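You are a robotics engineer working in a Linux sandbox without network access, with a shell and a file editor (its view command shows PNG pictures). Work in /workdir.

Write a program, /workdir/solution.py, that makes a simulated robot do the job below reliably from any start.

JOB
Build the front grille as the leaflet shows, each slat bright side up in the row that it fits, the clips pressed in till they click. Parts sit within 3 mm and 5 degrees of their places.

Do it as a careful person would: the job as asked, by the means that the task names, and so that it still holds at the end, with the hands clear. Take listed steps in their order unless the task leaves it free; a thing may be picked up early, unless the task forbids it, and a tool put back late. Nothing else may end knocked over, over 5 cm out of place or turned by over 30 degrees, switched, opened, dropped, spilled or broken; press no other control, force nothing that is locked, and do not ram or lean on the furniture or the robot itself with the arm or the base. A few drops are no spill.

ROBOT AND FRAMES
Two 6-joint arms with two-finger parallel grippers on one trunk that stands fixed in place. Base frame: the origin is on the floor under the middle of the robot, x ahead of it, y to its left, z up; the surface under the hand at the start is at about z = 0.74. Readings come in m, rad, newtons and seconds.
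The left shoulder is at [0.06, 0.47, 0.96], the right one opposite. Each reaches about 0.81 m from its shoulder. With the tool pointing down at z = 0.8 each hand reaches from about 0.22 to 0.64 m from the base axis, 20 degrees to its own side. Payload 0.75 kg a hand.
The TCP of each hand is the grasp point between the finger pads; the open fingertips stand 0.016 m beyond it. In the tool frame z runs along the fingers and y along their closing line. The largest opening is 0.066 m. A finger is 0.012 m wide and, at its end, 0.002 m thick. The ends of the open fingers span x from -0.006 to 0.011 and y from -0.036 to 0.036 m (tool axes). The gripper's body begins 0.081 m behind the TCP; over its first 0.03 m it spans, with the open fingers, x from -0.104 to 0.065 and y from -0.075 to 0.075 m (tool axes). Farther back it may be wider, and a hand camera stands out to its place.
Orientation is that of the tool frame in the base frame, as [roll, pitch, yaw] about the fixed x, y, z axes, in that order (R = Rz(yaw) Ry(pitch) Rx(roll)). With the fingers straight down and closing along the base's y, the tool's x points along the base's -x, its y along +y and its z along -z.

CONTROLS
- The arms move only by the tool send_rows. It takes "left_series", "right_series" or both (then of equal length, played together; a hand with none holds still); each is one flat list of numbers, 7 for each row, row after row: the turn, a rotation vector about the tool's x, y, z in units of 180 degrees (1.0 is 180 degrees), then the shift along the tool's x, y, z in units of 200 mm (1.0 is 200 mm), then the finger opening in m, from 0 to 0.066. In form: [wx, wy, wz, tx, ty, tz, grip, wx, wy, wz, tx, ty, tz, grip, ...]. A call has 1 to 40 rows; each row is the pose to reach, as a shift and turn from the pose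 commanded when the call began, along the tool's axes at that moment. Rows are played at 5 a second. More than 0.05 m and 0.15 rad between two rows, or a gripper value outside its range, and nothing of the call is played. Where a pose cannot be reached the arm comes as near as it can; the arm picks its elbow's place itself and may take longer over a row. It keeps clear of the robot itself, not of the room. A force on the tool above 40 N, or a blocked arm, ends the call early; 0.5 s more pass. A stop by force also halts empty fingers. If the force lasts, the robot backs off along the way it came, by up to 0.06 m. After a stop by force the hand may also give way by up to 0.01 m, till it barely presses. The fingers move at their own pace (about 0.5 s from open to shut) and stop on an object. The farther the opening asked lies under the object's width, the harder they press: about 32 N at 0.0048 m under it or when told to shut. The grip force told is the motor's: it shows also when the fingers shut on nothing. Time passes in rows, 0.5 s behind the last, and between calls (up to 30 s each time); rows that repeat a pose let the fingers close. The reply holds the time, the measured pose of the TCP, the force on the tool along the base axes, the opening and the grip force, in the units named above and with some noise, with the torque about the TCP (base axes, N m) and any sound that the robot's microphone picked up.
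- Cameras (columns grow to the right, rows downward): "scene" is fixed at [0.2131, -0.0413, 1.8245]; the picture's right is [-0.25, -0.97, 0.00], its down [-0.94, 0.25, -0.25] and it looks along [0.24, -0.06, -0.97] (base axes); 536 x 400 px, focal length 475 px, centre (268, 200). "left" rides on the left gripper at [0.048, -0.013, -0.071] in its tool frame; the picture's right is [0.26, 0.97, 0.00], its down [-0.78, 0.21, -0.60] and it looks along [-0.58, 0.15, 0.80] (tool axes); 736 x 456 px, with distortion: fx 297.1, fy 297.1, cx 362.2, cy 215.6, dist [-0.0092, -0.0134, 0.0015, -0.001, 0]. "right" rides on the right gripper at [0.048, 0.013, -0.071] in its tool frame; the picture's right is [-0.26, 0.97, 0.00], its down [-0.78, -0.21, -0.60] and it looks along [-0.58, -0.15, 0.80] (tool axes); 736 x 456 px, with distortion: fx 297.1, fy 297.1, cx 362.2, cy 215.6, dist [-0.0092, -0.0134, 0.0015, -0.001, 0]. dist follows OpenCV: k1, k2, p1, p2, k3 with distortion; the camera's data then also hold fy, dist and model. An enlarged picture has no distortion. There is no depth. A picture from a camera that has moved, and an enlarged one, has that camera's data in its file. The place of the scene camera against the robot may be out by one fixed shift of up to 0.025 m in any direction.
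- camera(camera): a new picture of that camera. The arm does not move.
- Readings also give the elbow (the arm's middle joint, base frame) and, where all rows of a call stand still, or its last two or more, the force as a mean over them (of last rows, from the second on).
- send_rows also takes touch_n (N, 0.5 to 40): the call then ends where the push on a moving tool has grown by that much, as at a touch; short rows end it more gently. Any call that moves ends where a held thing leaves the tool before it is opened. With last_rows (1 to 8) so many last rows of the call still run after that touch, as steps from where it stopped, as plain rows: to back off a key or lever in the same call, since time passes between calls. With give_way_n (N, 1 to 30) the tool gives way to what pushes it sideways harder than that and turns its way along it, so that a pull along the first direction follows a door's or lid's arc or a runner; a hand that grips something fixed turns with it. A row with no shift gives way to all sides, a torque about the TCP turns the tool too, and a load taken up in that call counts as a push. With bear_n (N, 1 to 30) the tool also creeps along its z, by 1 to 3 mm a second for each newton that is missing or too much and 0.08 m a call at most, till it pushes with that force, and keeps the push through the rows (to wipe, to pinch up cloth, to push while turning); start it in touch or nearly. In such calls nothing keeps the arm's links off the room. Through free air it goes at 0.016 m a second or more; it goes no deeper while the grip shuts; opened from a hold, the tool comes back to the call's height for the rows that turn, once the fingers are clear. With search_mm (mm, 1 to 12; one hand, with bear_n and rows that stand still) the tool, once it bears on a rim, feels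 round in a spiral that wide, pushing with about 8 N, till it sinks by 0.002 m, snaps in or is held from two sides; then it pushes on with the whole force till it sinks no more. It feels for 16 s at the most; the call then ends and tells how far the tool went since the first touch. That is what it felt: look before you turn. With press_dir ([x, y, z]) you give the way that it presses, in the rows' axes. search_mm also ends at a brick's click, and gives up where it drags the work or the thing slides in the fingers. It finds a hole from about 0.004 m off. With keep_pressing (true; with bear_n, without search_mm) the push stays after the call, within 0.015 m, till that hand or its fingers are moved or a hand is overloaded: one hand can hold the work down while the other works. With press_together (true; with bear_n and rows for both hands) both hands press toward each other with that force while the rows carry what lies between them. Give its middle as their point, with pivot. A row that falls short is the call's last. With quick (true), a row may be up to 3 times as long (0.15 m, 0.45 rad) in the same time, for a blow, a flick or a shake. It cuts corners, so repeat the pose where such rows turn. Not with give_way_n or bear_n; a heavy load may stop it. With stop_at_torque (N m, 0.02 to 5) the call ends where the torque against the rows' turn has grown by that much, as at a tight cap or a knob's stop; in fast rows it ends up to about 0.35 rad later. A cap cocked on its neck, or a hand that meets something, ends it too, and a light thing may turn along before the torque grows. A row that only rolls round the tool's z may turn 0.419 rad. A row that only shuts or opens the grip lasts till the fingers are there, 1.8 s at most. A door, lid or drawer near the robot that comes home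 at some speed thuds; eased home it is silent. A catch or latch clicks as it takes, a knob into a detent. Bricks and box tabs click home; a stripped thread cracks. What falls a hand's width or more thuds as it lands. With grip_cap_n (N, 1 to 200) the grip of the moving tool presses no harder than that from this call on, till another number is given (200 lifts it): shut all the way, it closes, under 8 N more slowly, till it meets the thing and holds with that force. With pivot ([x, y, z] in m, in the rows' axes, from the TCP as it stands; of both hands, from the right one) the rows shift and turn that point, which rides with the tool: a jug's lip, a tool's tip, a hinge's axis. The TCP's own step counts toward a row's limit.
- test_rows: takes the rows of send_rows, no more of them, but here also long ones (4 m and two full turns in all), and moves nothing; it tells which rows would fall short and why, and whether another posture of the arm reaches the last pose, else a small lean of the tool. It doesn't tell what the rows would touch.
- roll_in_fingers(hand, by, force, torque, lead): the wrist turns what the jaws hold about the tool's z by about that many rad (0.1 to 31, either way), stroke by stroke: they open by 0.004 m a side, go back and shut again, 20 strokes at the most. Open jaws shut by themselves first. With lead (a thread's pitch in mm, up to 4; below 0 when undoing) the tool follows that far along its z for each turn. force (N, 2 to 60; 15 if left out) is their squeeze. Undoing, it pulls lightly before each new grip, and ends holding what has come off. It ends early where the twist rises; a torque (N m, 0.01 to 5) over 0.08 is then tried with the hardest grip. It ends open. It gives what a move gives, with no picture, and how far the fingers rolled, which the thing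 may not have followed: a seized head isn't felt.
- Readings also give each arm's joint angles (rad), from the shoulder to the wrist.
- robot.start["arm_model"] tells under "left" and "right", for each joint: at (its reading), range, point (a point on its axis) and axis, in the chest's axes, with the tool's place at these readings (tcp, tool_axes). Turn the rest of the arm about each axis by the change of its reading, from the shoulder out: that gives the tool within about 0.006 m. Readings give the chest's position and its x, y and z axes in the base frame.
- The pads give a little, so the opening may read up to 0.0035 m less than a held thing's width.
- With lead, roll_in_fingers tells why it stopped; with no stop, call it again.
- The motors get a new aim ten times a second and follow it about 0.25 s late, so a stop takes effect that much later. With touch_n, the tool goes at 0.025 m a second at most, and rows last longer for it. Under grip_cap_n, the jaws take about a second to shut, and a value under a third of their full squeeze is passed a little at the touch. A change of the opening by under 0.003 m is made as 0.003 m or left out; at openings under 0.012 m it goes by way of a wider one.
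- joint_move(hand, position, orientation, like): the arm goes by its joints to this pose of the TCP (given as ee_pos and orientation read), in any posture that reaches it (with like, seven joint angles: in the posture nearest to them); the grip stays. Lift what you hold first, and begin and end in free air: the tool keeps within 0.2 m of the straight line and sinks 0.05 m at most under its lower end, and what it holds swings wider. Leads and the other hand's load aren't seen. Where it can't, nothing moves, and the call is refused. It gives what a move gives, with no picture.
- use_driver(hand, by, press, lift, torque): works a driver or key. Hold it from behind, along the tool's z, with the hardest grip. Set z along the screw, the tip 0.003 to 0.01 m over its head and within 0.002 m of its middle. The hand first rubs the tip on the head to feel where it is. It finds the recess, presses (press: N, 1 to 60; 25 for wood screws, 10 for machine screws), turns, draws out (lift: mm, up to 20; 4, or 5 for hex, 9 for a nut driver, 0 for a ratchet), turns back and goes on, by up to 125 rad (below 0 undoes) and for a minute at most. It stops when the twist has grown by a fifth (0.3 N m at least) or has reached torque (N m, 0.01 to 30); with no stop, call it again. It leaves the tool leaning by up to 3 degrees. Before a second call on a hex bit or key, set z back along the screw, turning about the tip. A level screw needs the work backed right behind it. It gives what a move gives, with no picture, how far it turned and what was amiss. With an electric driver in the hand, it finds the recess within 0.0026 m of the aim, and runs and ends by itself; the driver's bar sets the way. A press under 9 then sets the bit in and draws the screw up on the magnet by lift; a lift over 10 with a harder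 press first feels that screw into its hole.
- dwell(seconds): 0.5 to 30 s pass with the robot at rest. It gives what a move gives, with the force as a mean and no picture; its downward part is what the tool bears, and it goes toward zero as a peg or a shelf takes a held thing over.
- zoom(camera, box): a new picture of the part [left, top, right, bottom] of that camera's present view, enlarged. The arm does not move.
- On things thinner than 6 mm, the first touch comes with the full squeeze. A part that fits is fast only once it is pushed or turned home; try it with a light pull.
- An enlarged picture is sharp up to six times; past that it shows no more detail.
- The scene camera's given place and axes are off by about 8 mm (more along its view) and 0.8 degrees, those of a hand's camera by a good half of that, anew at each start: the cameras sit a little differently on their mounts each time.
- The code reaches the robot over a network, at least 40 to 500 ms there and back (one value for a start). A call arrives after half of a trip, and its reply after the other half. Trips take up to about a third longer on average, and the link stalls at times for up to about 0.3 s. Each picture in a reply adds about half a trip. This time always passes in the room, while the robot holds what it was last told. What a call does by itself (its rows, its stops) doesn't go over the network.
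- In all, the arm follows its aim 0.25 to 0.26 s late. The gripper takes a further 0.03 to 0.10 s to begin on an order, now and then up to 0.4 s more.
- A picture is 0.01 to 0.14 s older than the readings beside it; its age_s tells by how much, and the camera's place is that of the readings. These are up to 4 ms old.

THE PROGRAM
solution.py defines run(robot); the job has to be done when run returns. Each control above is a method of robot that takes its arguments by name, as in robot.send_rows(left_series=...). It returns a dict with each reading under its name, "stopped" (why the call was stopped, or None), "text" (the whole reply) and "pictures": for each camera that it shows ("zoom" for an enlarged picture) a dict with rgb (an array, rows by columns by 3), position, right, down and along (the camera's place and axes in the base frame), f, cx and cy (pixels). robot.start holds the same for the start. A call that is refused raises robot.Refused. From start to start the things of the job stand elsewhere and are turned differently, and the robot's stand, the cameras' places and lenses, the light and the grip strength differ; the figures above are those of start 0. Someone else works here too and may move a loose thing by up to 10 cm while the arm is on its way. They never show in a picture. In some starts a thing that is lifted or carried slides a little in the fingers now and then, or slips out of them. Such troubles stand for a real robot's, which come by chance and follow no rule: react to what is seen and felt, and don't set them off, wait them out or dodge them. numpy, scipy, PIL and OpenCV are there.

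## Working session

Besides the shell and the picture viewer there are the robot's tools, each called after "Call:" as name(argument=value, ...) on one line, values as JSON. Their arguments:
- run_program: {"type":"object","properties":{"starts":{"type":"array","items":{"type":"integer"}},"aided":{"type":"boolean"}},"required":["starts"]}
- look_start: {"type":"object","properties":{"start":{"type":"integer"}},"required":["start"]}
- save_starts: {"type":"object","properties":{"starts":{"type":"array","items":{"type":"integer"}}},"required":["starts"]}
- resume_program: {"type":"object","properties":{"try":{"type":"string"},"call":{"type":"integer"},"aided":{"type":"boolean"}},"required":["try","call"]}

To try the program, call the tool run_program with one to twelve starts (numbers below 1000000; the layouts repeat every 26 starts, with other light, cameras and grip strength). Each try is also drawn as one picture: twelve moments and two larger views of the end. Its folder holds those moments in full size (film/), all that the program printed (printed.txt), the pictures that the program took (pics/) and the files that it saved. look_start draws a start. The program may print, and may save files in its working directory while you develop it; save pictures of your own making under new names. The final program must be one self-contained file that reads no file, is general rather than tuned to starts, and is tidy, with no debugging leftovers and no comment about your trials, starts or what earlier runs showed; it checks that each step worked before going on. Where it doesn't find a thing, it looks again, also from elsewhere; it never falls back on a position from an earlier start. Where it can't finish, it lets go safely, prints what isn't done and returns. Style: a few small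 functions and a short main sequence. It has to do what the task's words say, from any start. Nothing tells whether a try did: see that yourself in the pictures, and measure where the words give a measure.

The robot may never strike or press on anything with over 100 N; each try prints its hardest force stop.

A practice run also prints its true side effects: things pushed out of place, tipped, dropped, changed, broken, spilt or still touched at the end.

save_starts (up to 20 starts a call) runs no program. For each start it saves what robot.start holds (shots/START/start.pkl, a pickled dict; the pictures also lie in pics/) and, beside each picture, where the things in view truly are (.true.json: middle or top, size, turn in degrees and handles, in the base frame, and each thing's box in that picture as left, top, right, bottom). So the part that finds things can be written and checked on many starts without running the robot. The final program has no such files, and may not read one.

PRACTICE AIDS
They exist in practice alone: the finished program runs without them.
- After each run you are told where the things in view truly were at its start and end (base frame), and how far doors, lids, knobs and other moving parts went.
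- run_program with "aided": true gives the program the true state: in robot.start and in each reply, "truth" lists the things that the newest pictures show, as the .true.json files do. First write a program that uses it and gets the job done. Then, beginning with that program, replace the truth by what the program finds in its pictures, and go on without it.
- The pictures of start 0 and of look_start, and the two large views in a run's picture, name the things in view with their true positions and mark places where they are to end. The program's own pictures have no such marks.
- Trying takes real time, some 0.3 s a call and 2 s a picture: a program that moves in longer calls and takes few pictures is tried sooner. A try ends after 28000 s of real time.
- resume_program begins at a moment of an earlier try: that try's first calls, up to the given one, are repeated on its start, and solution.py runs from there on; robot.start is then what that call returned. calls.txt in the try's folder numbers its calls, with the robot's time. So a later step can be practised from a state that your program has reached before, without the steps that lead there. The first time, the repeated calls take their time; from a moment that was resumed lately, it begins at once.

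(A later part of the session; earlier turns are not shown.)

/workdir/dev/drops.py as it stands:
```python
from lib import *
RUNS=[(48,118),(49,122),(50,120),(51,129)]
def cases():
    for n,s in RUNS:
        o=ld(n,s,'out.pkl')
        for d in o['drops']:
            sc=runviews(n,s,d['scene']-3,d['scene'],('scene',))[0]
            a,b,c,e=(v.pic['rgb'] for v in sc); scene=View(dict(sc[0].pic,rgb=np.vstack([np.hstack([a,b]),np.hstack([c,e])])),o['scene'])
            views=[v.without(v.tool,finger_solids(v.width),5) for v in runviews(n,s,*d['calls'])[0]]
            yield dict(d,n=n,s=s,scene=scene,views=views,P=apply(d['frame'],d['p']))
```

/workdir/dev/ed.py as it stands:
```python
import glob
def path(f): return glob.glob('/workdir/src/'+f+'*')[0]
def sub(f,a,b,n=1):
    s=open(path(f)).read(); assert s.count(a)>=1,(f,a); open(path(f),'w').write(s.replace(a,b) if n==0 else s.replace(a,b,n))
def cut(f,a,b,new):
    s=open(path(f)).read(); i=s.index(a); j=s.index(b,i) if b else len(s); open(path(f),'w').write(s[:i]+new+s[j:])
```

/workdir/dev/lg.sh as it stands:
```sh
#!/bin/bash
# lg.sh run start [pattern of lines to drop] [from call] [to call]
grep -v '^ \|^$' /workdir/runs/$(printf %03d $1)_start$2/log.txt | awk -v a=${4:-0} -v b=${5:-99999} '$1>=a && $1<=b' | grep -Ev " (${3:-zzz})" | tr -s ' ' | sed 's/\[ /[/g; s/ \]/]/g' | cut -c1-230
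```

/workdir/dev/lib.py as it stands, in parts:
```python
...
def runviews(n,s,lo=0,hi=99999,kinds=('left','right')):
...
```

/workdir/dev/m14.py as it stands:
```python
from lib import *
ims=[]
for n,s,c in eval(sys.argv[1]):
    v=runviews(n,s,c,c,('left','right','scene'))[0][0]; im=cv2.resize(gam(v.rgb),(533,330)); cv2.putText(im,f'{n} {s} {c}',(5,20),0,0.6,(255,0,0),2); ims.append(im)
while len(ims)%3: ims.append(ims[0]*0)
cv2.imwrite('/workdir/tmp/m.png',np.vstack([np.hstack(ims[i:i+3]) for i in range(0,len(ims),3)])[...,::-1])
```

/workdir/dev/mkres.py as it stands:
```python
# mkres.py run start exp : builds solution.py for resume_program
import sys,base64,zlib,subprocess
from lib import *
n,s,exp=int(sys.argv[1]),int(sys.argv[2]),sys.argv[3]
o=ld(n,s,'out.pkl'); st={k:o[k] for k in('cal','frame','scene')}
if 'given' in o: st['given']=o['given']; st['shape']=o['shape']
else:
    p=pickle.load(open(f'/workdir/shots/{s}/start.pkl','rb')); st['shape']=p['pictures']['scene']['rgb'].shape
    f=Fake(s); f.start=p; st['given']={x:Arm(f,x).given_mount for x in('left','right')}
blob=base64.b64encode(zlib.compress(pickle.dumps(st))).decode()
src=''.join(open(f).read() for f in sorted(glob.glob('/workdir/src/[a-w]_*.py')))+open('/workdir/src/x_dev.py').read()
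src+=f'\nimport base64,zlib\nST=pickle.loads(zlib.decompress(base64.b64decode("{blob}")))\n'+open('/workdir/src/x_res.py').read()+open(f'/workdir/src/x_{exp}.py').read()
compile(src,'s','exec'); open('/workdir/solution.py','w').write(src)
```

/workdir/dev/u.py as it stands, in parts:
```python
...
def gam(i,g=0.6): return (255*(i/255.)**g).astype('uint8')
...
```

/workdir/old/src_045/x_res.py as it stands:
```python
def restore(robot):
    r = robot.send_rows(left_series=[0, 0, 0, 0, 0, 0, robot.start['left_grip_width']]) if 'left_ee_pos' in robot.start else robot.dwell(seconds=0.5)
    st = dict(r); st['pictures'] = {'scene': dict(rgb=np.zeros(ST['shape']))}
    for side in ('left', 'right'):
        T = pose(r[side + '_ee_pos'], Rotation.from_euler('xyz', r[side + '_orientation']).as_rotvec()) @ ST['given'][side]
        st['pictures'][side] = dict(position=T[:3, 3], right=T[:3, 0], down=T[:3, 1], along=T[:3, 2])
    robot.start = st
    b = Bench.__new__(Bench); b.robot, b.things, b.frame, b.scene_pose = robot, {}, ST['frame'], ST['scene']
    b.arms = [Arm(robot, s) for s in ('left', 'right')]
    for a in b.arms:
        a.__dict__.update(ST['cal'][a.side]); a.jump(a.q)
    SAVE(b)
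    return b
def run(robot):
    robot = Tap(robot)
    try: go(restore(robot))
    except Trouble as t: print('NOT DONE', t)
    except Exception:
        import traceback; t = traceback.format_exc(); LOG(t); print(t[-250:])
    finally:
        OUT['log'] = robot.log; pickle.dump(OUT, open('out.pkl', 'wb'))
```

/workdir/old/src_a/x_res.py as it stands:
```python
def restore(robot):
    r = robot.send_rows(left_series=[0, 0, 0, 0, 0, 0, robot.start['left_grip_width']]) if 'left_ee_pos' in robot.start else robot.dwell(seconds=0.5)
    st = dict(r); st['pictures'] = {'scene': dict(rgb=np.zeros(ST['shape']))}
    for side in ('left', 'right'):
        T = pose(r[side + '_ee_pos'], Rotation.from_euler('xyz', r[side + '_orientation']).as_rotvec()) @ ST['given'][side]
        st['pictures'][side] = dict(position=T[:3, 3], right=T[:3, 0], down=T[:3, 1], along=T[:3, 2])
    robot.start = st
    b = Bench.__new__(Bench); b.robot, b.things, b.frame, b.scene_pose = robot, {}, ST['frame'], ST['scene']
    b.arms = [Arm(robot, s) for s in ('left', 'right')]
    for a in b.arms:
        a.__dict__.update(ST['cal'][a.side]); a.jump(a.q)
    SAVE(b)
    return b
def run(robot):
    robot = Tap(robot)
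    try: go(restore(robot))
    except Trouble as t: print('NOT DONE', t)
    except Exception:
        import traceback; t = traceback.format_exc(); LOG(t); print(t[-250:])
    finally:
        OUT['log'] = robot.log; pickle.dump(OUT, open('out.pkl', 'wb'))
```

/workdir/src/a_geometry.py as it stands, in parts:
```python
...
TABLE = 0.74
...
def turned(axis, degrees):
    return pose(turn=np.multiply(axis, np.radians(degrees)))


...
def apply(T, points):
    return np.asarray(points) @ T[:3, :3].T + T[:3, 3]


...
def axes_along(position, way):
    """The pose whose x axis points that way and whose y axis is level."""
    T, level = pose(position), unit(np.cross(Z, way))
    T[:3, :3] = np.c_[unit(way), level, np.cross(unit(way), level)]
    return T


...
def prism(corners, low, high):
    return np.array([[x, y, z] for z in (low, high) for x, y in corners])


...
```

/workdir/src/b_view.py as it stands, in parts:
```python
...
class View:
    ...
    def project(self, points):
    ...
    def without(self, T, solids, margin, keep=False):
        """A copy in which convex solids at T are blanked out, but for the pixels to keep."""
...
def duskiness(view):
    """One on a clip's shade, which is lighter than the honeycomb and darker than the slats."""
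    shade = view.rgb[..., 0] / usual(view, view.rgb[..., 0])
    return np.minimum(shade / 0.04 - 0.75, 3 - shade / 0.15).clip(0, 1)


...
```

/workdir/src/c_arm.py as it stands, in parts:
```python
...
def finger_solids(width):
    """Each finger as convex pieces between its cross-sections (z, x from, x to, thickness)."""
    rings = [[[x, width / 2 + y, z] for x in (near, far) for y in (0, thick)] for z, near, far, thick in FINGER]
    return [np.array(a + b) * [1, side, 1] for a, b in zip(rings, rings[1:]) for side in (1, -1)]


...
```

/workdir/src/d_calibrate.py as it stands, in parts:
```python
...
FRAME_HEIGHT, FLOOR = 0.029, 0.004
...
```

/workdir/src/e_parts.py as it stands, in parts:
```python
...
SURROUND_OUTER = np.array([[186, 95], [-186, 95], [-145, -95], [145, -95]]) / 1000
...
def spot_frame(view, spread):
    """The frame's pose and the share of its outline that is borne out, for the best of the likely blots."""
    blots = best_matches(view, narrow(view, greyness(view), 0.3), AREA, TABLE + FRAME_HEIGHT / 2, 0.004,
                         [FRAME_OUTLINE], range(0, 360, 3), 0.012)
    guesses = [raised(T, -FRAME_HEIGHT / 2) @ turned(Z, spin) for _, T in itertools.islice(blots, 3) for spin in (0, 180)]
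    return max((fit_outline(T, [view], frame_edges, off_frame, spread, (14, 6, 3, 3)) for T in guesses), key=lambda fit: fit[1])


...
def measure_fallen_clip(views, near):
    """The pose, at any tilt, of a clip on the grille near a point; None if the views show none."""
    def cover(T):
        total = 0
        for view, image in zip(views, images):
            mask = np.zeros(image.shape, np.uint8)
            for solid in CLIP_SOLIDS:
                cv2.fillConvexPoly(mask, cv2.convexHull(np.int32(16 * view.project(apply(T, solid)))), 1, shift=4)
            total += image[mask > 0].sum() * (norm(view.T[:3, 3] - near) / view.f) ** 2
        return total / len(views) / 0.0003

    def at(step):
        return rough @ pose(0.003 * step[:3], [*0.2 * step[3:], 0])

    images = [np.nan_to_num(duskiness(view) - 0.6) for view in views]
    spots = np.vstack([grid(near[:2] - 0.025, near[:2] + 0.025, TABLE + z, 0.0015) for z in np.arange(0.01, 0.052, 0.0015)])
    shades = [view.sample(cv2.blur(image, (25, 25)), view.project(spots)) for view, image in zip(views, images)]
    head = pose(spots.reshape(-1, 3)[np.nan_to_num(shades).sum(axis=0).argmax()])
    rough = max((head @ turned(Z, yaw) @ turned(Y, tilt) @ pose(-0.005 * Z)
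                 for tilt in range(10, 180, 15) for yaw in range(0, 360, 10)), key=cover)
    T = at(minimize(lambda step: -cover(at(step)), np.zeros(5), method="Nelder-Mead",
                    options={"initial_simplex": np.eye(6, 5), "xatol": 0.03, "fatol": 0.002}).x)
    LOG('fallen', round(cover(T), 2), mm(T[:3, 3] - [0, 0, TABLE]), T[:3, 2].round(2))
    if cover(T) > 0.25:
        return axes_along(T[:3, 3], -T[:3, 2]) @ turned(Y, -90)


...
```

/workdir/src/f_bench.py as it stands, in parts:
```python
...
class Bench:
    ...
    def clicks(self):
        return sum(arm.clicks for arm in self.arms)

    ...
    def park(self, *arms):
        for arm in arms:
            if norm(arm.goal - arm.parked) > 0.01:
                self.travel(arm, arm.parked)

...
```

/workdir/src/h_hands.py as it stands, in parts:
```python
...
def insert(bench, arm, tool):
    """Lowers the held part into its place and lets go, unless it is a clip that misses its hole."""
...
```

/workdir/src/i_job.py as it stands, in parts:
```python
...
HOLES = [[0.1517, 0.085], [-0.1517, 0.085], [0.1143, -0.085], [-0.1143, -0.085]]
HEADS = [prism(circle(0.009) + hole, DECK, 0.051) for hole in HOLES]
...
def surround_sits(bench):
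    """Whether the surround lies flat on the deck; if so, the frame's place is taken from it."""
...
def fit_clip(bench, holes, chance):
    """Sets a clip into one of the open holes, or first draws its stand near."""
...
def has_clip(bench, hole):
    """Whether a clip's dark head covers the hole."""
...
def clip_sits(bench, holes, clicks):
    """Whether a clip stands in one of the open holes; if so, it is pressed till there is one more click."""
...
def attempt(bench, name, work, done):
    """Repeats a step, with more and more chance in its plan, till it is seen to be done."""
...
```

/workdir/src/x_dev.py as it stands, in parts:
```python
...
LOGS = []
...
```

```bash
cd /workdir; python3 dev/sm.py 54; dev/lg.sh 54 120 'settle|grip|travel|around|shine|things|surround|SEATED|low|miss|head|hardness|stand |clip [01]\.|press' | cut -c1-150 | head -70
```

```text
120 16 | c1@10 p12/0 p2/0 click | c2@115 SHIFT(8.6 None 9.0 [ -30. ) p35/1 T(the clip is not to be seen in the fin) | c2'@184 p14/0 p4/0 click | c3@266 p0/0 T(the clip is askew in the fingers) | c3'@323 p9/0 p2/0 click | c4@412 p7/0 p2/0 click
    
10 ===== clip 1 0
37 blot 1.0 [-88.1 -14.]
46 fallen 0.46 [427.2 -87.8 23.4] [-0.1 0.74 0.66]
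46 plan 12.4 r [0. 0. 1.7] 33 c11.1 0.029; r [0. 0. 1.7] 33 c1.3 0.026;
62 closed right 16.2 17.0 [1.2 0.3 0.5 -8.9 4.4 -1.7]
67 held 0.77 0.69 [-2.7 2.8] -11 [-0.6 0.]
67 plan 2.4 r [-2.8 -0. 3.] 44 c0.0 None; r [-2.8 -0. 3.] 44 c2.4 0.026;
115 ===== clip 2 0
136 shifts 8.6 None 9.0 [-30. -100.] 9.7 [-30. -180.] 9.7 [0. -180.] [10.6]
136 plan 35.2 r [0. 2.5 -9.] 90 c26.6 0.05; l [0. 0. 0.3] 11 c0.0 None; l [0. 0. 0.3] 11 c0.6 0.026;
152 closed right 36.5 38.0 [0.2 3.1 -4.2 -0.1 1.6 -0.6]
157 held 0.77 0.27 [0.2 0.6] 28 [1. 0.]
160 held 0.77 0.27 [0. 0.6] 4 [1.4 0.4]
163 held 0.77 0.27 [0. 0.4] 28 [0.6 0.]
163 TROUBLE the clip is not to be seen in the fingers
184 ===== clip 2 1
204 plan 13.5 r [-3.2 0. 2.6] 52 c9.4 0.029; r [-3.2 0. 2.6] 52 c4.2 0.026;
215 closed right 16.5 17.0 [1.2 -0.3 -0.2 -1.5 2.4 1.]
220 held 0.74 0.59 [-0.8 0.7] 0 [1. -1.]
220 plan 4.2 r [-2.6 -0. 2.6] 53 c0.0 None; r [-2.6 -0. 2.6] 53 c4.2 0.026;
266 ===== clip 3 0
283 blot 0.97 [4.7 -37.]
292 fallen 0.49 [408.2 -177. 26.6] [-0.2 0.03 0.98]
292 plan 0.3 r [0. 0. 0.3] 11 c0.1 0.029; r [0. 0. 0.3] 11 c0.2 0.026;
303 closed right 17.7 17.0 [-0.9 2.1 -1.3 -6. -1.8 -5.7]
305 TROUBLE the clip is askew in the fingers
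323 ===== clip 3 1
352 plan 8.8 r [0. 0. 1.7] 33 c7.4 0.029; r [0. 0. 1.7] 33 c1.4 0.026;
363 closed right 16.5 17.0 [0.3 -0.7 -0.1 1.2 3.8 1.5]
368 held 0.75 0.63 [-1.3 0.6] 0 [-0.4 -0.6]
368 plan 1.5 r [-1.1 -0. 1.5] 33 c0.0 None; r [-1.1 -0. 1.5] 33 c1.5 0.026;
412 ===== clip 4 0
429 blot 0.92 [5. -3.]
438 fallen 0.63 [439.3 -181.4 33.] [-0.94 -0.2 0.3]
438 plan 6.7 r [0. 0. 1.7] 33 c4.9 0.029; r [0. 0. 1.7] 33 c1.8 0.026;
454 closed right 16.5 17.0 [-2.1 -0.9 -0.9 2.5 -8.6 -3.5]
459 held 0.75 0.63 [0. 1.] -5 [0. -0.8]
459 plan 2.2 r [-1.4 -0. 0.5] 37 c0.0 None; r [-1.4 -0. 0.5] 37 c2.2 0.026;
```

```bash
cd /workdir/dev && python3 mkres.py 51 129 rec && echo built
```

```text
built
```

Call:
resume_program(try="051_start129", call=703, aided=true)

```text
start 129: the program ran to its end; ended at 4251 s after 1341 calls; force stops 0; side effects: none; picture: runs/055_start129/film.png
truly, at the start (base frame, m): grille frame middle [0.415, 0.0, 0.755], turned -95.0 degrees; shortest grille slat middle [0.451, 0.328, 0.76], turned -7.0 degrees; short grille slat middle [0.465, 0.447, 0.76], turned -7.0 degrees; medium grille slat middle [0.446, 0.288, 0.76], turned -7.0 degrees; long grille slat middle [0.456, 0.367, 0.76], turned -7.0 degrees; longest grille slat middle [0.46, 0.407, 0.76], turned -7.0 degrees; grille surround middle [0.541, -0.427, 0.747], turned 168.0 degrees; push clip middle [0.543, 0.104, 0.747], turned -71.0 degrees; push clip middle [0.584, 0.035, 0.752], turned 20.0 degrees; push clip middle [0.58, -0.063, 0.766], turned -85.0 degrees; push clip middle [0.599, -0.195, 0.747], turned 76.0 degrees; clip stand middle [0.578, -0.035, 0.757], turned -85.0 degrees
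truly, at the end (base frame, m): grille frame middle [0.414, 0.001, 0.755], turned -95.0 degrees; shortest grille slat middle [0.36, 0.005, 0.756], turned -95.0 degrees; short grille slat middle [0.386, 0.003, 0.756], turned -95.0 degrees; medium grille slat middle [0.414, 0.0, 0.756], turned -95.0 degrees; long grille slat middle [0.441, -0.002, 0.756], turned -95.0 degrees; longest grille slat middle [0.467, -0.003, 0.756], turned 85.0 degrees; grille surround middle [0.414, 0.0, 0.772], turned -95.0 degrees; push clip middle [0.486, -0.157, 0.771], turned -50.0 degrees; push clip middle [0.32, -0.107, 0.771], turned 141.0 degrees; push clip middle [0.338, 0.121, 0.771], turned -155.0 degrees; push clip middle [0.403, 0.034, 0.751], turned 178.0 degrees; clip stand middle [0.585, -0.036, 0.757], turned -85.0 degrees; slat rest middle [0.456, 0.367, 0.746], turned -7.0 degrees; leaflet middle [0.781, 0.064, 0.873], turned -86.0 degrees
NOT DONE clip 4 is not in place
```

```bash
cd /workdir; python3 dev/sm.py 55; dev/lg.sh 55 129 'settle|grip|travel|around|shine|things|surround|SEATED|low|miss|head|hardness|stand |clip [01]\.|press' | cut -c1-150 | head -70
```

```text
129 25 | c1@11 p26/1 p8/1 p0/0 click | c2@120 p9/0 p3/0 click | c3@239 p10/1 p9/1 p1/0 p1/0 p1/0 click | c4@411 T(no clip is to be seen) | c4'@645 T(no clip is to be seen) | c4''@889 T(no clip is to be seen) | c4'''@1115 T(no clip is to be seen)
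    NOT DONE clip 4 is not in place
11 ===== clip 1 0
41 plan 26.4 l [-0. -2. 5.] 90 c18.4 0.025; r [0. 0. -0.5] 0 c0.0 None; r [0. 0. -0.5] 0 c0.0 0.026;
52 closed left 9.2 9.8 [2.4 -0.8 -0.4 4.1 11.2 -0.8]
57 held 0.76 0.66 [-3.8 3.1] 12 [0. -1.2]
57 plan 8.0 l [-0.4 -4.9 5.] 90 c0.0 None; r [0. 0. -0.5] 0 c0.0 None; r [0. 0. -0.5] 0 c0.0 0.026;
68 closed right 16.5 17.0 [1.1 0.9 -0.3 -4.1 3.4 -0.4]
74 held 0.73 0.6 [-2.1 1.3] 4 [-0.2 1.6]
74 plan 0.0 r [-1.3 -0. 0.6] 4 c0.0 None; r [-1.3 -0. 0.6] 4 c0.0 0.026;
120 ===== clip 2 0
166 blot 1.0 [69. 10.]
176 fallen 0.43 [445.6 -63.9 22.2] [-0.29 -0.49 0.82]
176 plan 8.8 r [0. 0. 1.7] 32 c7.4 0.029; r [0. 0. 1.7] 32 c1.4 0.026;
187 closed right 16.5 17.0 [-0.4 0.4 0.8 3.5 -3.1 4.1]
192 held 0.76 0.65 [3.6 0.1] 15 [0. 1.6]
192 plan 2.9 r [1.9 0. 0.] 48 c0.0 None; r [1.9 0. 0.] 48 c2.9 0.026;
239 ===== clip 3 0
285 blot 0.99 [-75.9 -18.]
294 fallen 0.54 [431.9 80.6 24.1] [-0.89 0.06 -0.45]
294 plan 10.3 l [-4.1 0. -11.2] 113 c1.0 0.019; r [0. 0. 1.1] 24 c0.0 None; r [0. 0. 1.1] 24 c1.2 0.026;
310 closed left 6.0 6.6 [-0.2 -1.3 -0.9 -0.1 2.9 -0.6]
315 held 0.76 0.59 [-2.1 3.9] 12 [-0.2 0.]
315 plan 9.2 l [-3.7 -0. -9.8] 125 c0.0 None; r [0. 0. 1.1] 24 c0.0 None; r [0. 0. 1.1] 24 c1.2 0.026;
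326 closed right 16.5 17.0 [-0.3 -0. -1.2 2. -1.4 3.2]
332 held 0.74 0.61 [0.3 0.6] 1 [0.6 2.2]
332 plan 1.4 r [0.1 -0. 0.6] 22 c0.0 None; r [0.1 -0. 0.6] 22 c1.4 0.026;
348 held 0.71 0.6 [0. 0.] 0 [0.4 1.6]
348 plan 1.4 r [0.1 -0. 0.6] 22 c0.0 None; r [0.1 -0. 0.6] 22 c1.4 0.026;
365 held 0.71 0.61 [-0.4 0.2] -3 [0.6 1.6]
365 plan 1.0 r [-0.1 -0. 0.6] 25 c0.0 None; r [-0.1 -0. 0.6] 25 c1.0 0.026;
411 ===== clip 4 0
456 blot 0.97 [-20.4 -18.]
465 fallen 0.13 [426.2 27.5 14.7] [-0.18 -0.8 0.57]
465 blot 0.69 [147.6 36.]
475 fallen -0.34 [453.3 -134.9 30.5] [-0.09 -0.32 0.94]
475 blot 0.72 [137. -5.]
484 fallen -0.19 [395.2 -122.6 24.5] [0.03 -0.51 0.86]
634 TROUBLE no clip is to be seen
645 ===== clip 4 1
691 blot 0.97 [-20.4 -18.]
700 fallen 0.11 [425. 29.6 19.1] [-0.16 -0.76 0.63]
700 blot 0.71 [126.7 -59.]
710 fallen 0.04 [341.1 -108.8 34.3] [0.06 -0.37 0.93]
710 blot 0.68 [147.6 36.]
719 fallen -0.31 [452.9 -136. 27.4] [-0.1 -0.23 0.97]
878 TROUBLE no clip is to be seen
889 ===== clip 4 2
935 blot 0.97 [-20.4 -18.]
944 fallen 0.13 [425.2 28.1 18.4] [-0.14 -0.86 0.5]
944 blot 0.75 [126.7 -59.]
954 fallen 0.04 [341.8 -109.4 33.9] [0.04 -0.34 0.94]
954 blot 0.71 [149. 38.]
963 fallen 0.05 [409. -152.5 -9.9] [0.95 -0.21 0.24]
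1104 TROUBLE no clip is to be seen
1115 ===== clip 4 3
1160 blot 0.98 [-20.4 -18.]
1169 fallen 0.13 [426.5 26.7 13.8] [-0.14 -0.86 0.5]
1169 blot 0.7 [126.7 -59.]
1179 fallen 0.04 [341.7 -109.5 34.] [0.01 -0.36 0.93]
1179 blot 0.66 [149.2 39.]
1188 fallen -0.31 [452.7 -136.1 28.] [-0.07 -0.26 0.96]
1330 TROUBLE no clip is to be seen
```

```bash
cd /workdir/dev && cat > m42.py <<'E'
from lib import *
rows=[]
for n,s,lo,hi,P in [(55,129,457,465,[426,27,15]),(53,118,508,521,[407,12,15])]:
    vs,o=runviews(n,s,lo,hi); P=np.array(P)/1000+[0,0,TABLE]; row=[];row2=[]
    for v in vs[:3]:
        u=tuple(map(float,v.project(P)))
        row.append(cv2.resize(gam(cv2.getRectSubPix(v.rgb,(110,110),u)),(250,250),interpolation=cv2.INTER_CUBIC))
        row2.append(cv2.resize(np.uint8(np.dstack([cv2.getRectSubPix(np.float32(duskiness(v)*255),(110,110),u)]*3)),(250,250)))
    rows.append(np.hstack(row+row2))
cv2.imwrite('/workdir/tmp/m.png',np.vstack(rows)[...,::-1])
E
python3 m42.py
```

```text
(no output)
```

View /workdir/tmp/m.png

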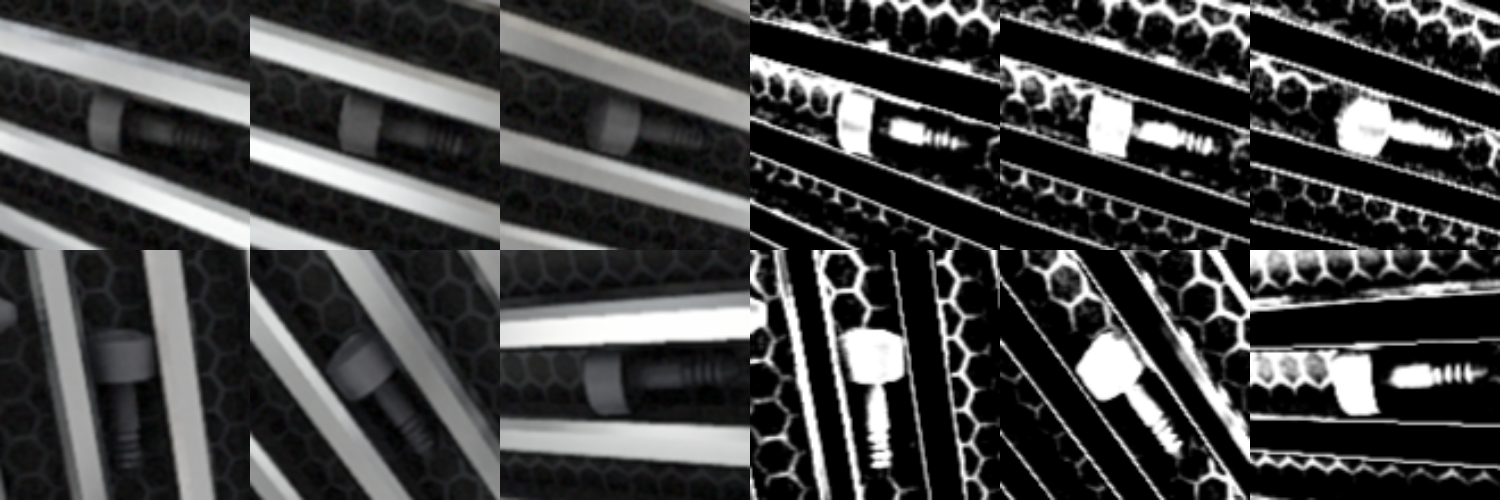

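```bash
cd /workdir && python3 - <<'E'
import sys; sys.path.insert(0,'dev')
from ed import *
sub('e','return total / len(views) / 0.0003','return total / len(views) / 0.0003 - 30 * max(0, TABLE + 0.005 - apply(T, -0.026 * Z)[2])')
sub('e','''    images = [np.nan_to_num(duskiness(view) - 0.6) for view in views]
''','''    images = [np.nan_to_num(duskiness(view)) for view in views]
    images = [image - cv2.blur(image, (61, 61)) - BIAS for image in images]
''')
sub('e','if cover(T) > 0.25:','if cover(T) > 0.25 or DEV:')
E
cd dev && cat > m43.py <<'E'
import drops
from drops import *
import lib
C=[(c['views'][:3],c['P'],c['t']['tilt'],c['frame']) for c in cases()]
extra=[]
for n,s,lo,hi,P in [(55,129,457,465,[426,27,15]),(55,129,692,700,[426,27,15]),(53,118,508,521,[407,12,15]),(55,129,466,475,[453,-135,28]),(55,129,476,484,[395,-123,28]),(55,129,701,710,[341,-109,28]),(55,129,955,963,[409,-152,28])]:
    vs,o=runviews(n,s,lo,hi); F=spot_frame(C and next(c for c in cases() if c['s']==s)['scene'],[0.01,0.01,0,0,0,0.05])[0]
    extra.append(([v.without(v.tool,finger_solids(v.width),5).without(F,HEADS,3) for v in vs],np.array(P)/1000+[0,0,TABLE]))
lib.DEV=True
for b in (0,0.1,0.2):
    lib.BIAS=b; out=[]; neg=[]
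    for views,P,tilt,F in C:
        T=measure_fallen_clip(views,P+[0.004,-0.004,0]); out.append('%s/%.0f/%d'%(LOGS[-1].split()[1],1000*norm(apply(T,-0.008*Z)-P),np.degrees(np.arccos(T[2,2]))-tilt))
        measure_fallen_clip(views,P+F[:3,0]*0.07); neg.append(LOGS[-1].split()[1])
    print(b,*out); print('  neg',*neg)
    for views,P in extra: measure_fallen_clip(views,P); print('   ',LOGS[-1])
E
python3 m43.py 2>&1 | grep -v Warn
```

```text
0 0.81/1/0 0.76/3/-6 0.76/2/-7 0.81/1/0 0.68/4/13 0.74/12/14 0.8/2/-2 0.75/23/97 0.86/1/2 0.77/1/-8 0.78/1/1 0.77/1/0
  neg 0.34 0.18 0.16 0.45 0.26 0.15 0.29 0.13 0.14 0.14 0.25 0.37
    fallen 0.71 [424.4  29.1  21.2] [-0.1  -0.93  0.34]
    fallen 0.7 [424.4  29.2  21.2] [-0.1  -0.89  0.43]
    fallen 0.61 [406.9  12.2  17.2] [ 0.02 -0.95  0.3 ]
    fallen 0.33 [ 455.8 -142.    39.5] [-0.94  0.34  0.05]
    fallen 0.33 [ 397.1 -122.5   30.8] [-0.14 -0.93 -0.35]
    fallen 0.39 [ 333.9 -134.    20.2] [-0.83  0.5   0.26]
    fallen 0.37 [ 421.3 -161.1   10.2] [-0.82  0.5  -0.29]
0.1 0.64/1/0 0.6/2/-7 0.6/1/-6 0.65/1/-1 0.53/1/-1 0.57/12/14 0.63/2/-2 0.56/23/95 0.69/1/2 0.61/1/-8 0.61/1/1 0.6/1/0
  neg 0.2 0.13 0.06 0.18 0.11 0.05 0.1 0.06 0.08 0.08 0.08 0.27
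    fallen 0.54 [424.8  28.8  20. ] [-0.09 -0.94  0.32]
    fallen 0.53 [424.7  28.5  19.5] [-0.12 -0.88  0.46]
    fallen 0.46 [407.   12.   16.6] [ 0.03 -0.95  0.31]
    fallen 0.13 [ 455.7 -140.2   38.7] [-0.91  0.41  0.06]
    fallen 0.18 [ 397.  -122.3   30.6] [-0.16 -0.9  -0.4 ]
    fallen 0.25 [ 333.4 -134.3   20. ] [-0.83  0.49  0.28]
    fallen 0.23 [ 420.3 -160.2    8.7] [-0.82  0.51 -0.27]
0.2 0.49/1/-1 0.44/2/-5 0.44/1/-5 0.49/1/0 0.39/1/-2 0.44/11/-2 0.47/2/-1 0.42/2/0 0.52/1/4 0.45/1/-9 0.44/1/2 0.43/1/1
  neg 0.03 0.08 0.04 0.22 0.02 0.0 0.03 -0.01 0.02 0.03 0.03 0.14
    fallen 0.37 [425.1  28.7  19.5] [-0.09 -0.94  0.32]
    fallen 0.37 [424.7  28.7  19.6] [-0.11 -0.9   0.41]
    fallen 0.3 [407.1  12.1  16.6] [ 0.03 -0.96  0.29]
    fallen -0.02 [ 455.7 -142.1   38.8] [-0.94  0.34  0.03]
    fallen 0.03 [ 397.  -122.2   30.5] [-0.16 -0.9  -0.41]
    fallen 0.12 [ 333.3 -134.4   16.9] [-0.86  0.45  0.23]
    fallen 0.09 [ 421.  -160.3    8.7] [-0.82  0.52 -0.23]
```

```bash
cd /workdir && python3 - <<'E'
import sys; sys.path.insert(0,'dev')
from ed import *
sub('e',' - BIAS for image',' - 0.2 for image')
sub('e','''    if cover(T) > 0.25 or DEV:
        return axes_along(T[:3, 3], -T[:3, 2]) @ turned(Y, -90)
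''','''    if cover(T) < 0.2:
        return None
    if T[2, 2] > 0 and apply(T, 0.005 * Z)[2] < TABLE + 0.0235:  # between the slats, where only its top is lit
        T[2, 2:] = 0.22, TABLE + FLOOR + 0.0083
    return axes_along(T[:3, 3], -T[:3, 2]) @ turned(Y, -90)
''')
E
cat > src/x_rec1.py <<'E'
def go(bench):
    surround_sits(bench)
    bench.grille += [prism(SURROUND_OUTER, 0, 0.04)] + HEADS
    holes = [hole for hole in HOLES if not has_clip(bench, hole)]; clicks = bench.clicks()
    globals()['clips_on_table'] = (lambda f: lambda b, view, visited, chance: [] if not SETDOWN else f(b, view, visited, chance))(clips_on_table)
    globals()['set_down'] = (lambda f: lambda b, arm: (SETDOWN.append(1), f(b, arm)))(set_down)
    attempt(bench, "clip 4", lambda chance: fit_clip(bench, holes, chance), lambda: clip_sits(bench, holes, clicks))
    bench.park(*bench.arms)
TRIES = 4; SETDOWN = []
E
cd dev && python3 mkres.py 55 129 rec1 && echo built
```

```text
built
```

Call:
resume_program(try="055_start129", call=1114, aided=true)

```text
start 129: the program ran to its end; ended at 2662 s after 150 calls; force stops 0; side effects: none; picture: runs/056_start129/film.png
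truly, at the start (base frame, m): grille frame middle [0.415, 0.0, 0.755], turned -95.0 degrees; shortest grille slat middle [0.451, 0.328, 0.76], turned -7.0 degrees; short grille slat middle [0.465, 0.447, 0.76], turned -7.0 degrees; medium grille slat middle [0.446, 0.288, 0.76], turned -7.0 degrees; long grille slat middle [0.456, 0.367, 0.76], turned -7.0 degrees; longest grille slat middle [0.46, 0.407, 0.76], turned -7.0 degrees; grille surround middle [0.541, -0.427, 0.747], turned 168.0 degrees; push clip middle [0.543, 0.104, 0.747], turned -71.0 degrees; push clip middle [0.584, 0.035, 0.752], turned 20.0 degrees; push clip middle [0.58, -0.063, 0.766], turned -85.0 degrees; push clip middle [0.599, -0.195, 0.747], turned 76.0 degrees; clip stand middle [0.578, -0.035, 0.757], turned -85.0 degrees
truly, at the end (base frame, m): grille frame middle [0.414, 0.001, 0.755], turned -95.0 degrees; shortest grille slat middle [0.36, 0.005, 0.756], turned -95.0 degrees; short grille slat middle [0.386, 0.003, 0.756], turned -95.0 degrees; medium grille slat middle [0.414, 0.0, 0.756], turned -95.0 degrees; long grille slat middle [0.441, -0.002, 0.756], turned -95.0 degrees; longest grille slat middle [0.467, -0.003, 0.756], turned 85.0 degrees; grille surround middle [0.414, 0.0, 0.772], turned -95.0 degrees; push clip middle [0.486, -0.157, 0.771], turned -50.0 degrees; push clip middle [0.32, -0.107, 0.771], turned 141.0 degrees; push clip middle [0.338, 0.121, 0.771], turned -155.0 degrees; push clip middle [0.51, 0.145, 0.771], turned -23.0 degrees
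```

```bash
cd /workdir; python3 dev/sm.py 56; dev/lg.sh 56 129 'settle|travel|around|shine|things|surround|SEATED|low|head|hardness|stand |clip [01]\.|press' | cut -c1-150 | head -50
```

```text
129 25 | c4@26 p42/2 p17/2 p9/1 p1/0 click
    
26 ===== clip 4 0
43 blot 0.98 [-20.4 -18.]
52 fallen 0.35 [426.2 28. 14.4] [-0.07 -0.96 0.26]
52 plan 42.5 l [-0. -2. 5.] 90 c25.5 0.025; r [-2.9 0. -9.6] 140 c0.0 None; l [0. 0. 0.3] 11 c0.0 None; l [0. 0. 0.3] 11 c0.2 0.026;
61 miss [-0. -1.6 1.2] 1.5
62 grip 5 16.5 4.7 2467.9
63 grip 200 9.5 33.0 2468.9
63 closed left 9.5 9.8 [-0.9 0.3 0.7 -0.2 -2.4 -0.9]
68 held 0.75 0.65 [-1.1 1.4] 50 [-0.4 -3.]
68 plan 16.9 l [1.9 -4.2 5.] 90 c0.0 None; r [2.9 0. -9.6] 140 c0.0 None; l [0. 0. 0.3] 11 c0.0 None; l [0. 0. 0.3] 11 c0.2 0.026;
77 miss [-0.2 -0.1 0.7] 0.7
78 grip 5 6.0 18.2 2508.7
79 grip 200 6.0 18.4 2509.7
79 closed right 6.0 6.6 [0.2 -0.5 -1.4 3.8 -1.1 11.3]
85 held 0.79 0.6 [0.2 1.6] -2 [0.6 1.8]
85 plan 8.7 r [3. -0. -9.4] 141 c0.0 None; l [0. 0. 1.1] 24 c0.0 None; l [0. 0. 1.1] 24 c0.7 0.026;
95 miss [0.1 -0. -0.2] 0.2
96 grip 5 17.3 5.2 2561.0
97 grip 200 16.5 33.2 2562.0
97 closed left 16.5 17.0 [-0.7 0.8 -0.6 -1.8 -0.6 -3.7]
104 held 0.74 0.61 [0.3 1.7] 0 [1.2 -1.8]
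104 plan 0.7 l [-0.8 -0. 1.9] 23 c0.0 None; l [-0.8 -0. 1.9] 23 c0.7 0.026;
```

```bash
cd /workdir && cp -r src old/src_056 && grep -h TROUBLE runs/04[3-7]_*/log.txt | cut -d' ' -f3- | cut -c1-60 | sort | uniq -c | sort -rn; grep -n "LOG\|OUT\|SAVE\|trace\|mm(" src/[a-w]_*.py | grep -v "^\S* *LOG(" | grep -v "OUTER\|OUTLINE" | cut -c1-170
```

```text
     11 the part lies where no hand can take it
     11 the fingers did not get hold of the part
      8 the slat is nowhere to be seen
      8 no clip is to be seen
      5 the clip is askew in the fingers
      5 a straight move is out of reach
      4 the stand came up with the clip
      1 there is no clip in the hole
      1 there is no bare spot to lay the part on
      1 the part is no longer where it was seen
src/f_bench.py:71:        if rise: LOG('travel', arm.side, rise, back, round(best[0], 4))
src/h_hands.py:54:    OUT.setdefault('confirm', []).append((len(arm.robot.log) + 3, part.body.solids, T, T))
src/h_hands.py:57:    OUT['confirm'][-1] = (len(arm.robot.log), part.body.solids, T, T)
src/h_hands.py:77:        OUT.setdefault('side', []).append((len(arm.robot.log), arm.tool(), arm.width, inv(arm.grasp.pose)))
src/h_hands.py:110:    part, trace = arm.load, []
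src/h_hands.py:121:        trace.append('%.1f,%.1f,%.1f' % tuple(mm(missing @ OUT['frame'][:3, :3] - part.is_clip * height * Z)))
src/i_job.py:339:    SAVE(bench)
```

```bash
cd /workdir && grep -l "no longer where" runs/0*/log.txt; grep -h -B6 "no longer where" runs/04[3-7]_*/log.txt | cut -c1-160; grep -l "nowhere to be seen" runs/04[3-7]*/log.txt; sed -n '/^def fit_clip(/,$p' src/i_job.py
```

```text
runs/043_start135/log.txt
552 slat 280.4 0 21.5 -3.6
552 SEATED [-0.2 -0.  -1.5 -0.   3.6  0. ]
552 ===== the surround 0
557 things 0.71 [-0.1 -0.2 -1.3] [0.81 0.87 0.82]
563 surround 0.97 [-0.5  3.  -1.1 -5.7  1.9 -9.8]
563 plan 0.1 r [  0. -85.   7.] 0 c0.0 0.032; r [  0. -85.   7.] 0 c0.0 0.029;
566 TROUBLE the part is no longer where it was seen
runs/043_start129/log.txt
runs/043_start135/log.txt
def fit_clip(bench, holes, chance):
    """Sets a clip into one of the open holes, or first draws its stand near."""
    if not surround_sits(bench) and len(holes) == len(HOLES):
        return fit_surround(bench, chance)
    clips, easy = find_clips(bench, chance)
    if not easy and "stand" in bench.things and bench.stand_home is None:
        shift = helpful_shift(bench, clips)
        if shift is not None:
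            bench.stand_home = bench.things["stand"][1][:3, 3]
            return slide_stand(bench, shift)
    seats = [clip_seat(bench, hole, 0.004) for hole in holes]
    index = move_part(bench, clip_part(), clips[0], around_clip(bench, clips[0], clips), seats, chance)
    holes.insert(0, holes.pop(index))


def has_clip(bench, hole):
    """Whether a clip's dark head covers the hole."""
    def light(view, points):
        return view.sample(view.light, view.project(apply(seat, np.insert(points, 2, 0, axis=1)))[None])

    seat, head, rail = clip_seat(bench, hole, 0.002), circle(0.0065), circle(0.004) - [0.028 * np.sign(hole[0]), 0]
    views = bench.look_across(seat, 0.2, [np.eye(4)])
    LOG('head', [round(float(np.percentile(light(view, head), 70) / np.median(light(view, rail))), 2) for view in views])
    return any(np.percentile(light(view, head), 70) < 0.7 * np.median(light(view, rail)) for view in views)


def clip_sits(bench, holes, clicks):
    """Whether a clip stands in one of the open holes; if so, it is pressed till there is one more click."""
    for _ in range(4):
        surround_sits(bench)
        hole = next((hole for hole in holes if has_clip(bench, hole)), None)
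        if hole is None:
            return False
        if bench.clicks() == clicks:
            press(bench, clip_seat(bench, hole, 0.0022))
        if bench.clicks() > clicks:
            break
    holes.remove(hole)
    return True


def tried(action, *arguments):
    """The action's result; None if it ran into trouble."""
    try:
        return action(*arguments)
    except Trouble as trouble:
        LOG('TROUBLE', trouble)


def free_hand(bench, arm):
    """Raises the hand if it is low, and lays down what it still holds."""
    arm.rest()
    if arm.tool()[2, 3] < TABLE + 0.06:
        arm.slide(raised(arm.tool(), 0.05), 0.008)
    if arm.load and arm.width > SHUT:
        set_down(bench, arm)
    arm.load = None


def attempt(bench, name, work, done):
    """Repeats a step, with more and more chance in its plan, till it is seen to be done."""
    rng = np.random.default_rng(0)
    bench.earlier = bench.stray = None
    for count in range(TRIES):
        LOG('=====', name, count)
        tried(work, lambda: rng.uniform(0, 3 * count))
        for arm in bench.arms:
            tried(free_hand, bench, arm)
            if arm.load:
                free_hand(bench, arm)
        if tried(done):
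            return
    raise Trouble(f"{name} is not in place")


def fit_clips(bench):
    bench.grille += [prism(SURROUND_OUTER, 0, 0.04)] + HEADS
    holes = list(HOLES)
    for count in range(1, 5):
        clicks = bench.clicks()
        attempt(bench, f"clip {count}", lambda chance: fit_clip(bench, holes, chance), lambda: clip_sits(bench, holes, clicks))
    if bench.stand_home is not None:
        attempt(bench, "the stand", lambda _: slide_stand(bench, -stand_offset(bench)), lambda: norm(stand_offset(bench)) < 0.02)
    if bench.clicks() < 4:
        raise Trouble(f"only {bench.clicks()} clips have clicked")


def build(robot):
    bench = Bench(robot)
    bench.set_up()
    SAVE(bench)
    for row in range(5):
        attempt(bench, f"slat {row + 1}", lambda chance: fit_slat(bench, row, chance), lambda: slat_sits(bench, row))
    attempt(bench, "the surround", lambda chance: fit_surround(bench, chance), lambda: surround_sits(bench))
    fit_clips(bench)
    bench.park(*bench.arms)
```

```bash
cd /workdir && dev/lg.sh 43 135 'settle|grip|travel|around|shine|low|miss' 552 640 | cut -c1-150; cd dev && python3 m14.py "[(43,135,560),(43,135,563),(43,135,566)]"
```

```text
552 frame 0.96 [-0.2 0.8 -1.7]
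552 slat 280.4 0 21.5 -3.6
552 SEATED [-0.2 -0. -1.5 -0. 3.6 0.]
552 ===== the surround 0
557 things 0.71 [-0.1 -0.2 -1.3] [0.81 0.87 0.82]
563 surround 0.97 [-0.5 3. -1.1 -5.7 1.9 -9.8]
563 plan 0.1 r [0. -85. 7.] 0 c0.0 0.032; r [0. -85. 7.] 0 c0.0 0.029;
566 TROUBLE the part is no longer where it was seen
574 surround 0.81 [-0.3 -0.4 -17.1 2.7 12.9 -0.9]
574 SEATED [-18.6 -18. -15.6 -16.1]
574 ===== clip 1 0
580 surround 0.8 [-0.1 0.6 -17.1 1.8 13.5 1.2]
580 SEATED [-18.6 -18.3 -15.7 -16.]
585 things 0.7 [0.3 -0.3 -1.6] [0.81 0.88 0.83]
596 clip 1.0 0.99 [612. -16.3 33.3] [0. 0. 1.]
596 clip 1.0 0.98 [612.3 -71.3 33.3] [0. 0. 1.]
596 plan 11.6 r [0. 0. 1.7] 33 c10.2 0.029; r [0. 0. 1.7] 33 c1.3 0.026;
607 closed right 16.2 17.0 [-0.4 -0.2 -0.4 -1.4 -1.4 -3.5]
609 stand 0.0
612 held 0.76 0.68 [1. 2.5] 0 [-0.4 -1.]
612 plan 1.3 r [-0.6 -0. 3.8] 32 c0.0 None; r [-0.6 -0. 3.8] 32 c1.3 0.026;
```

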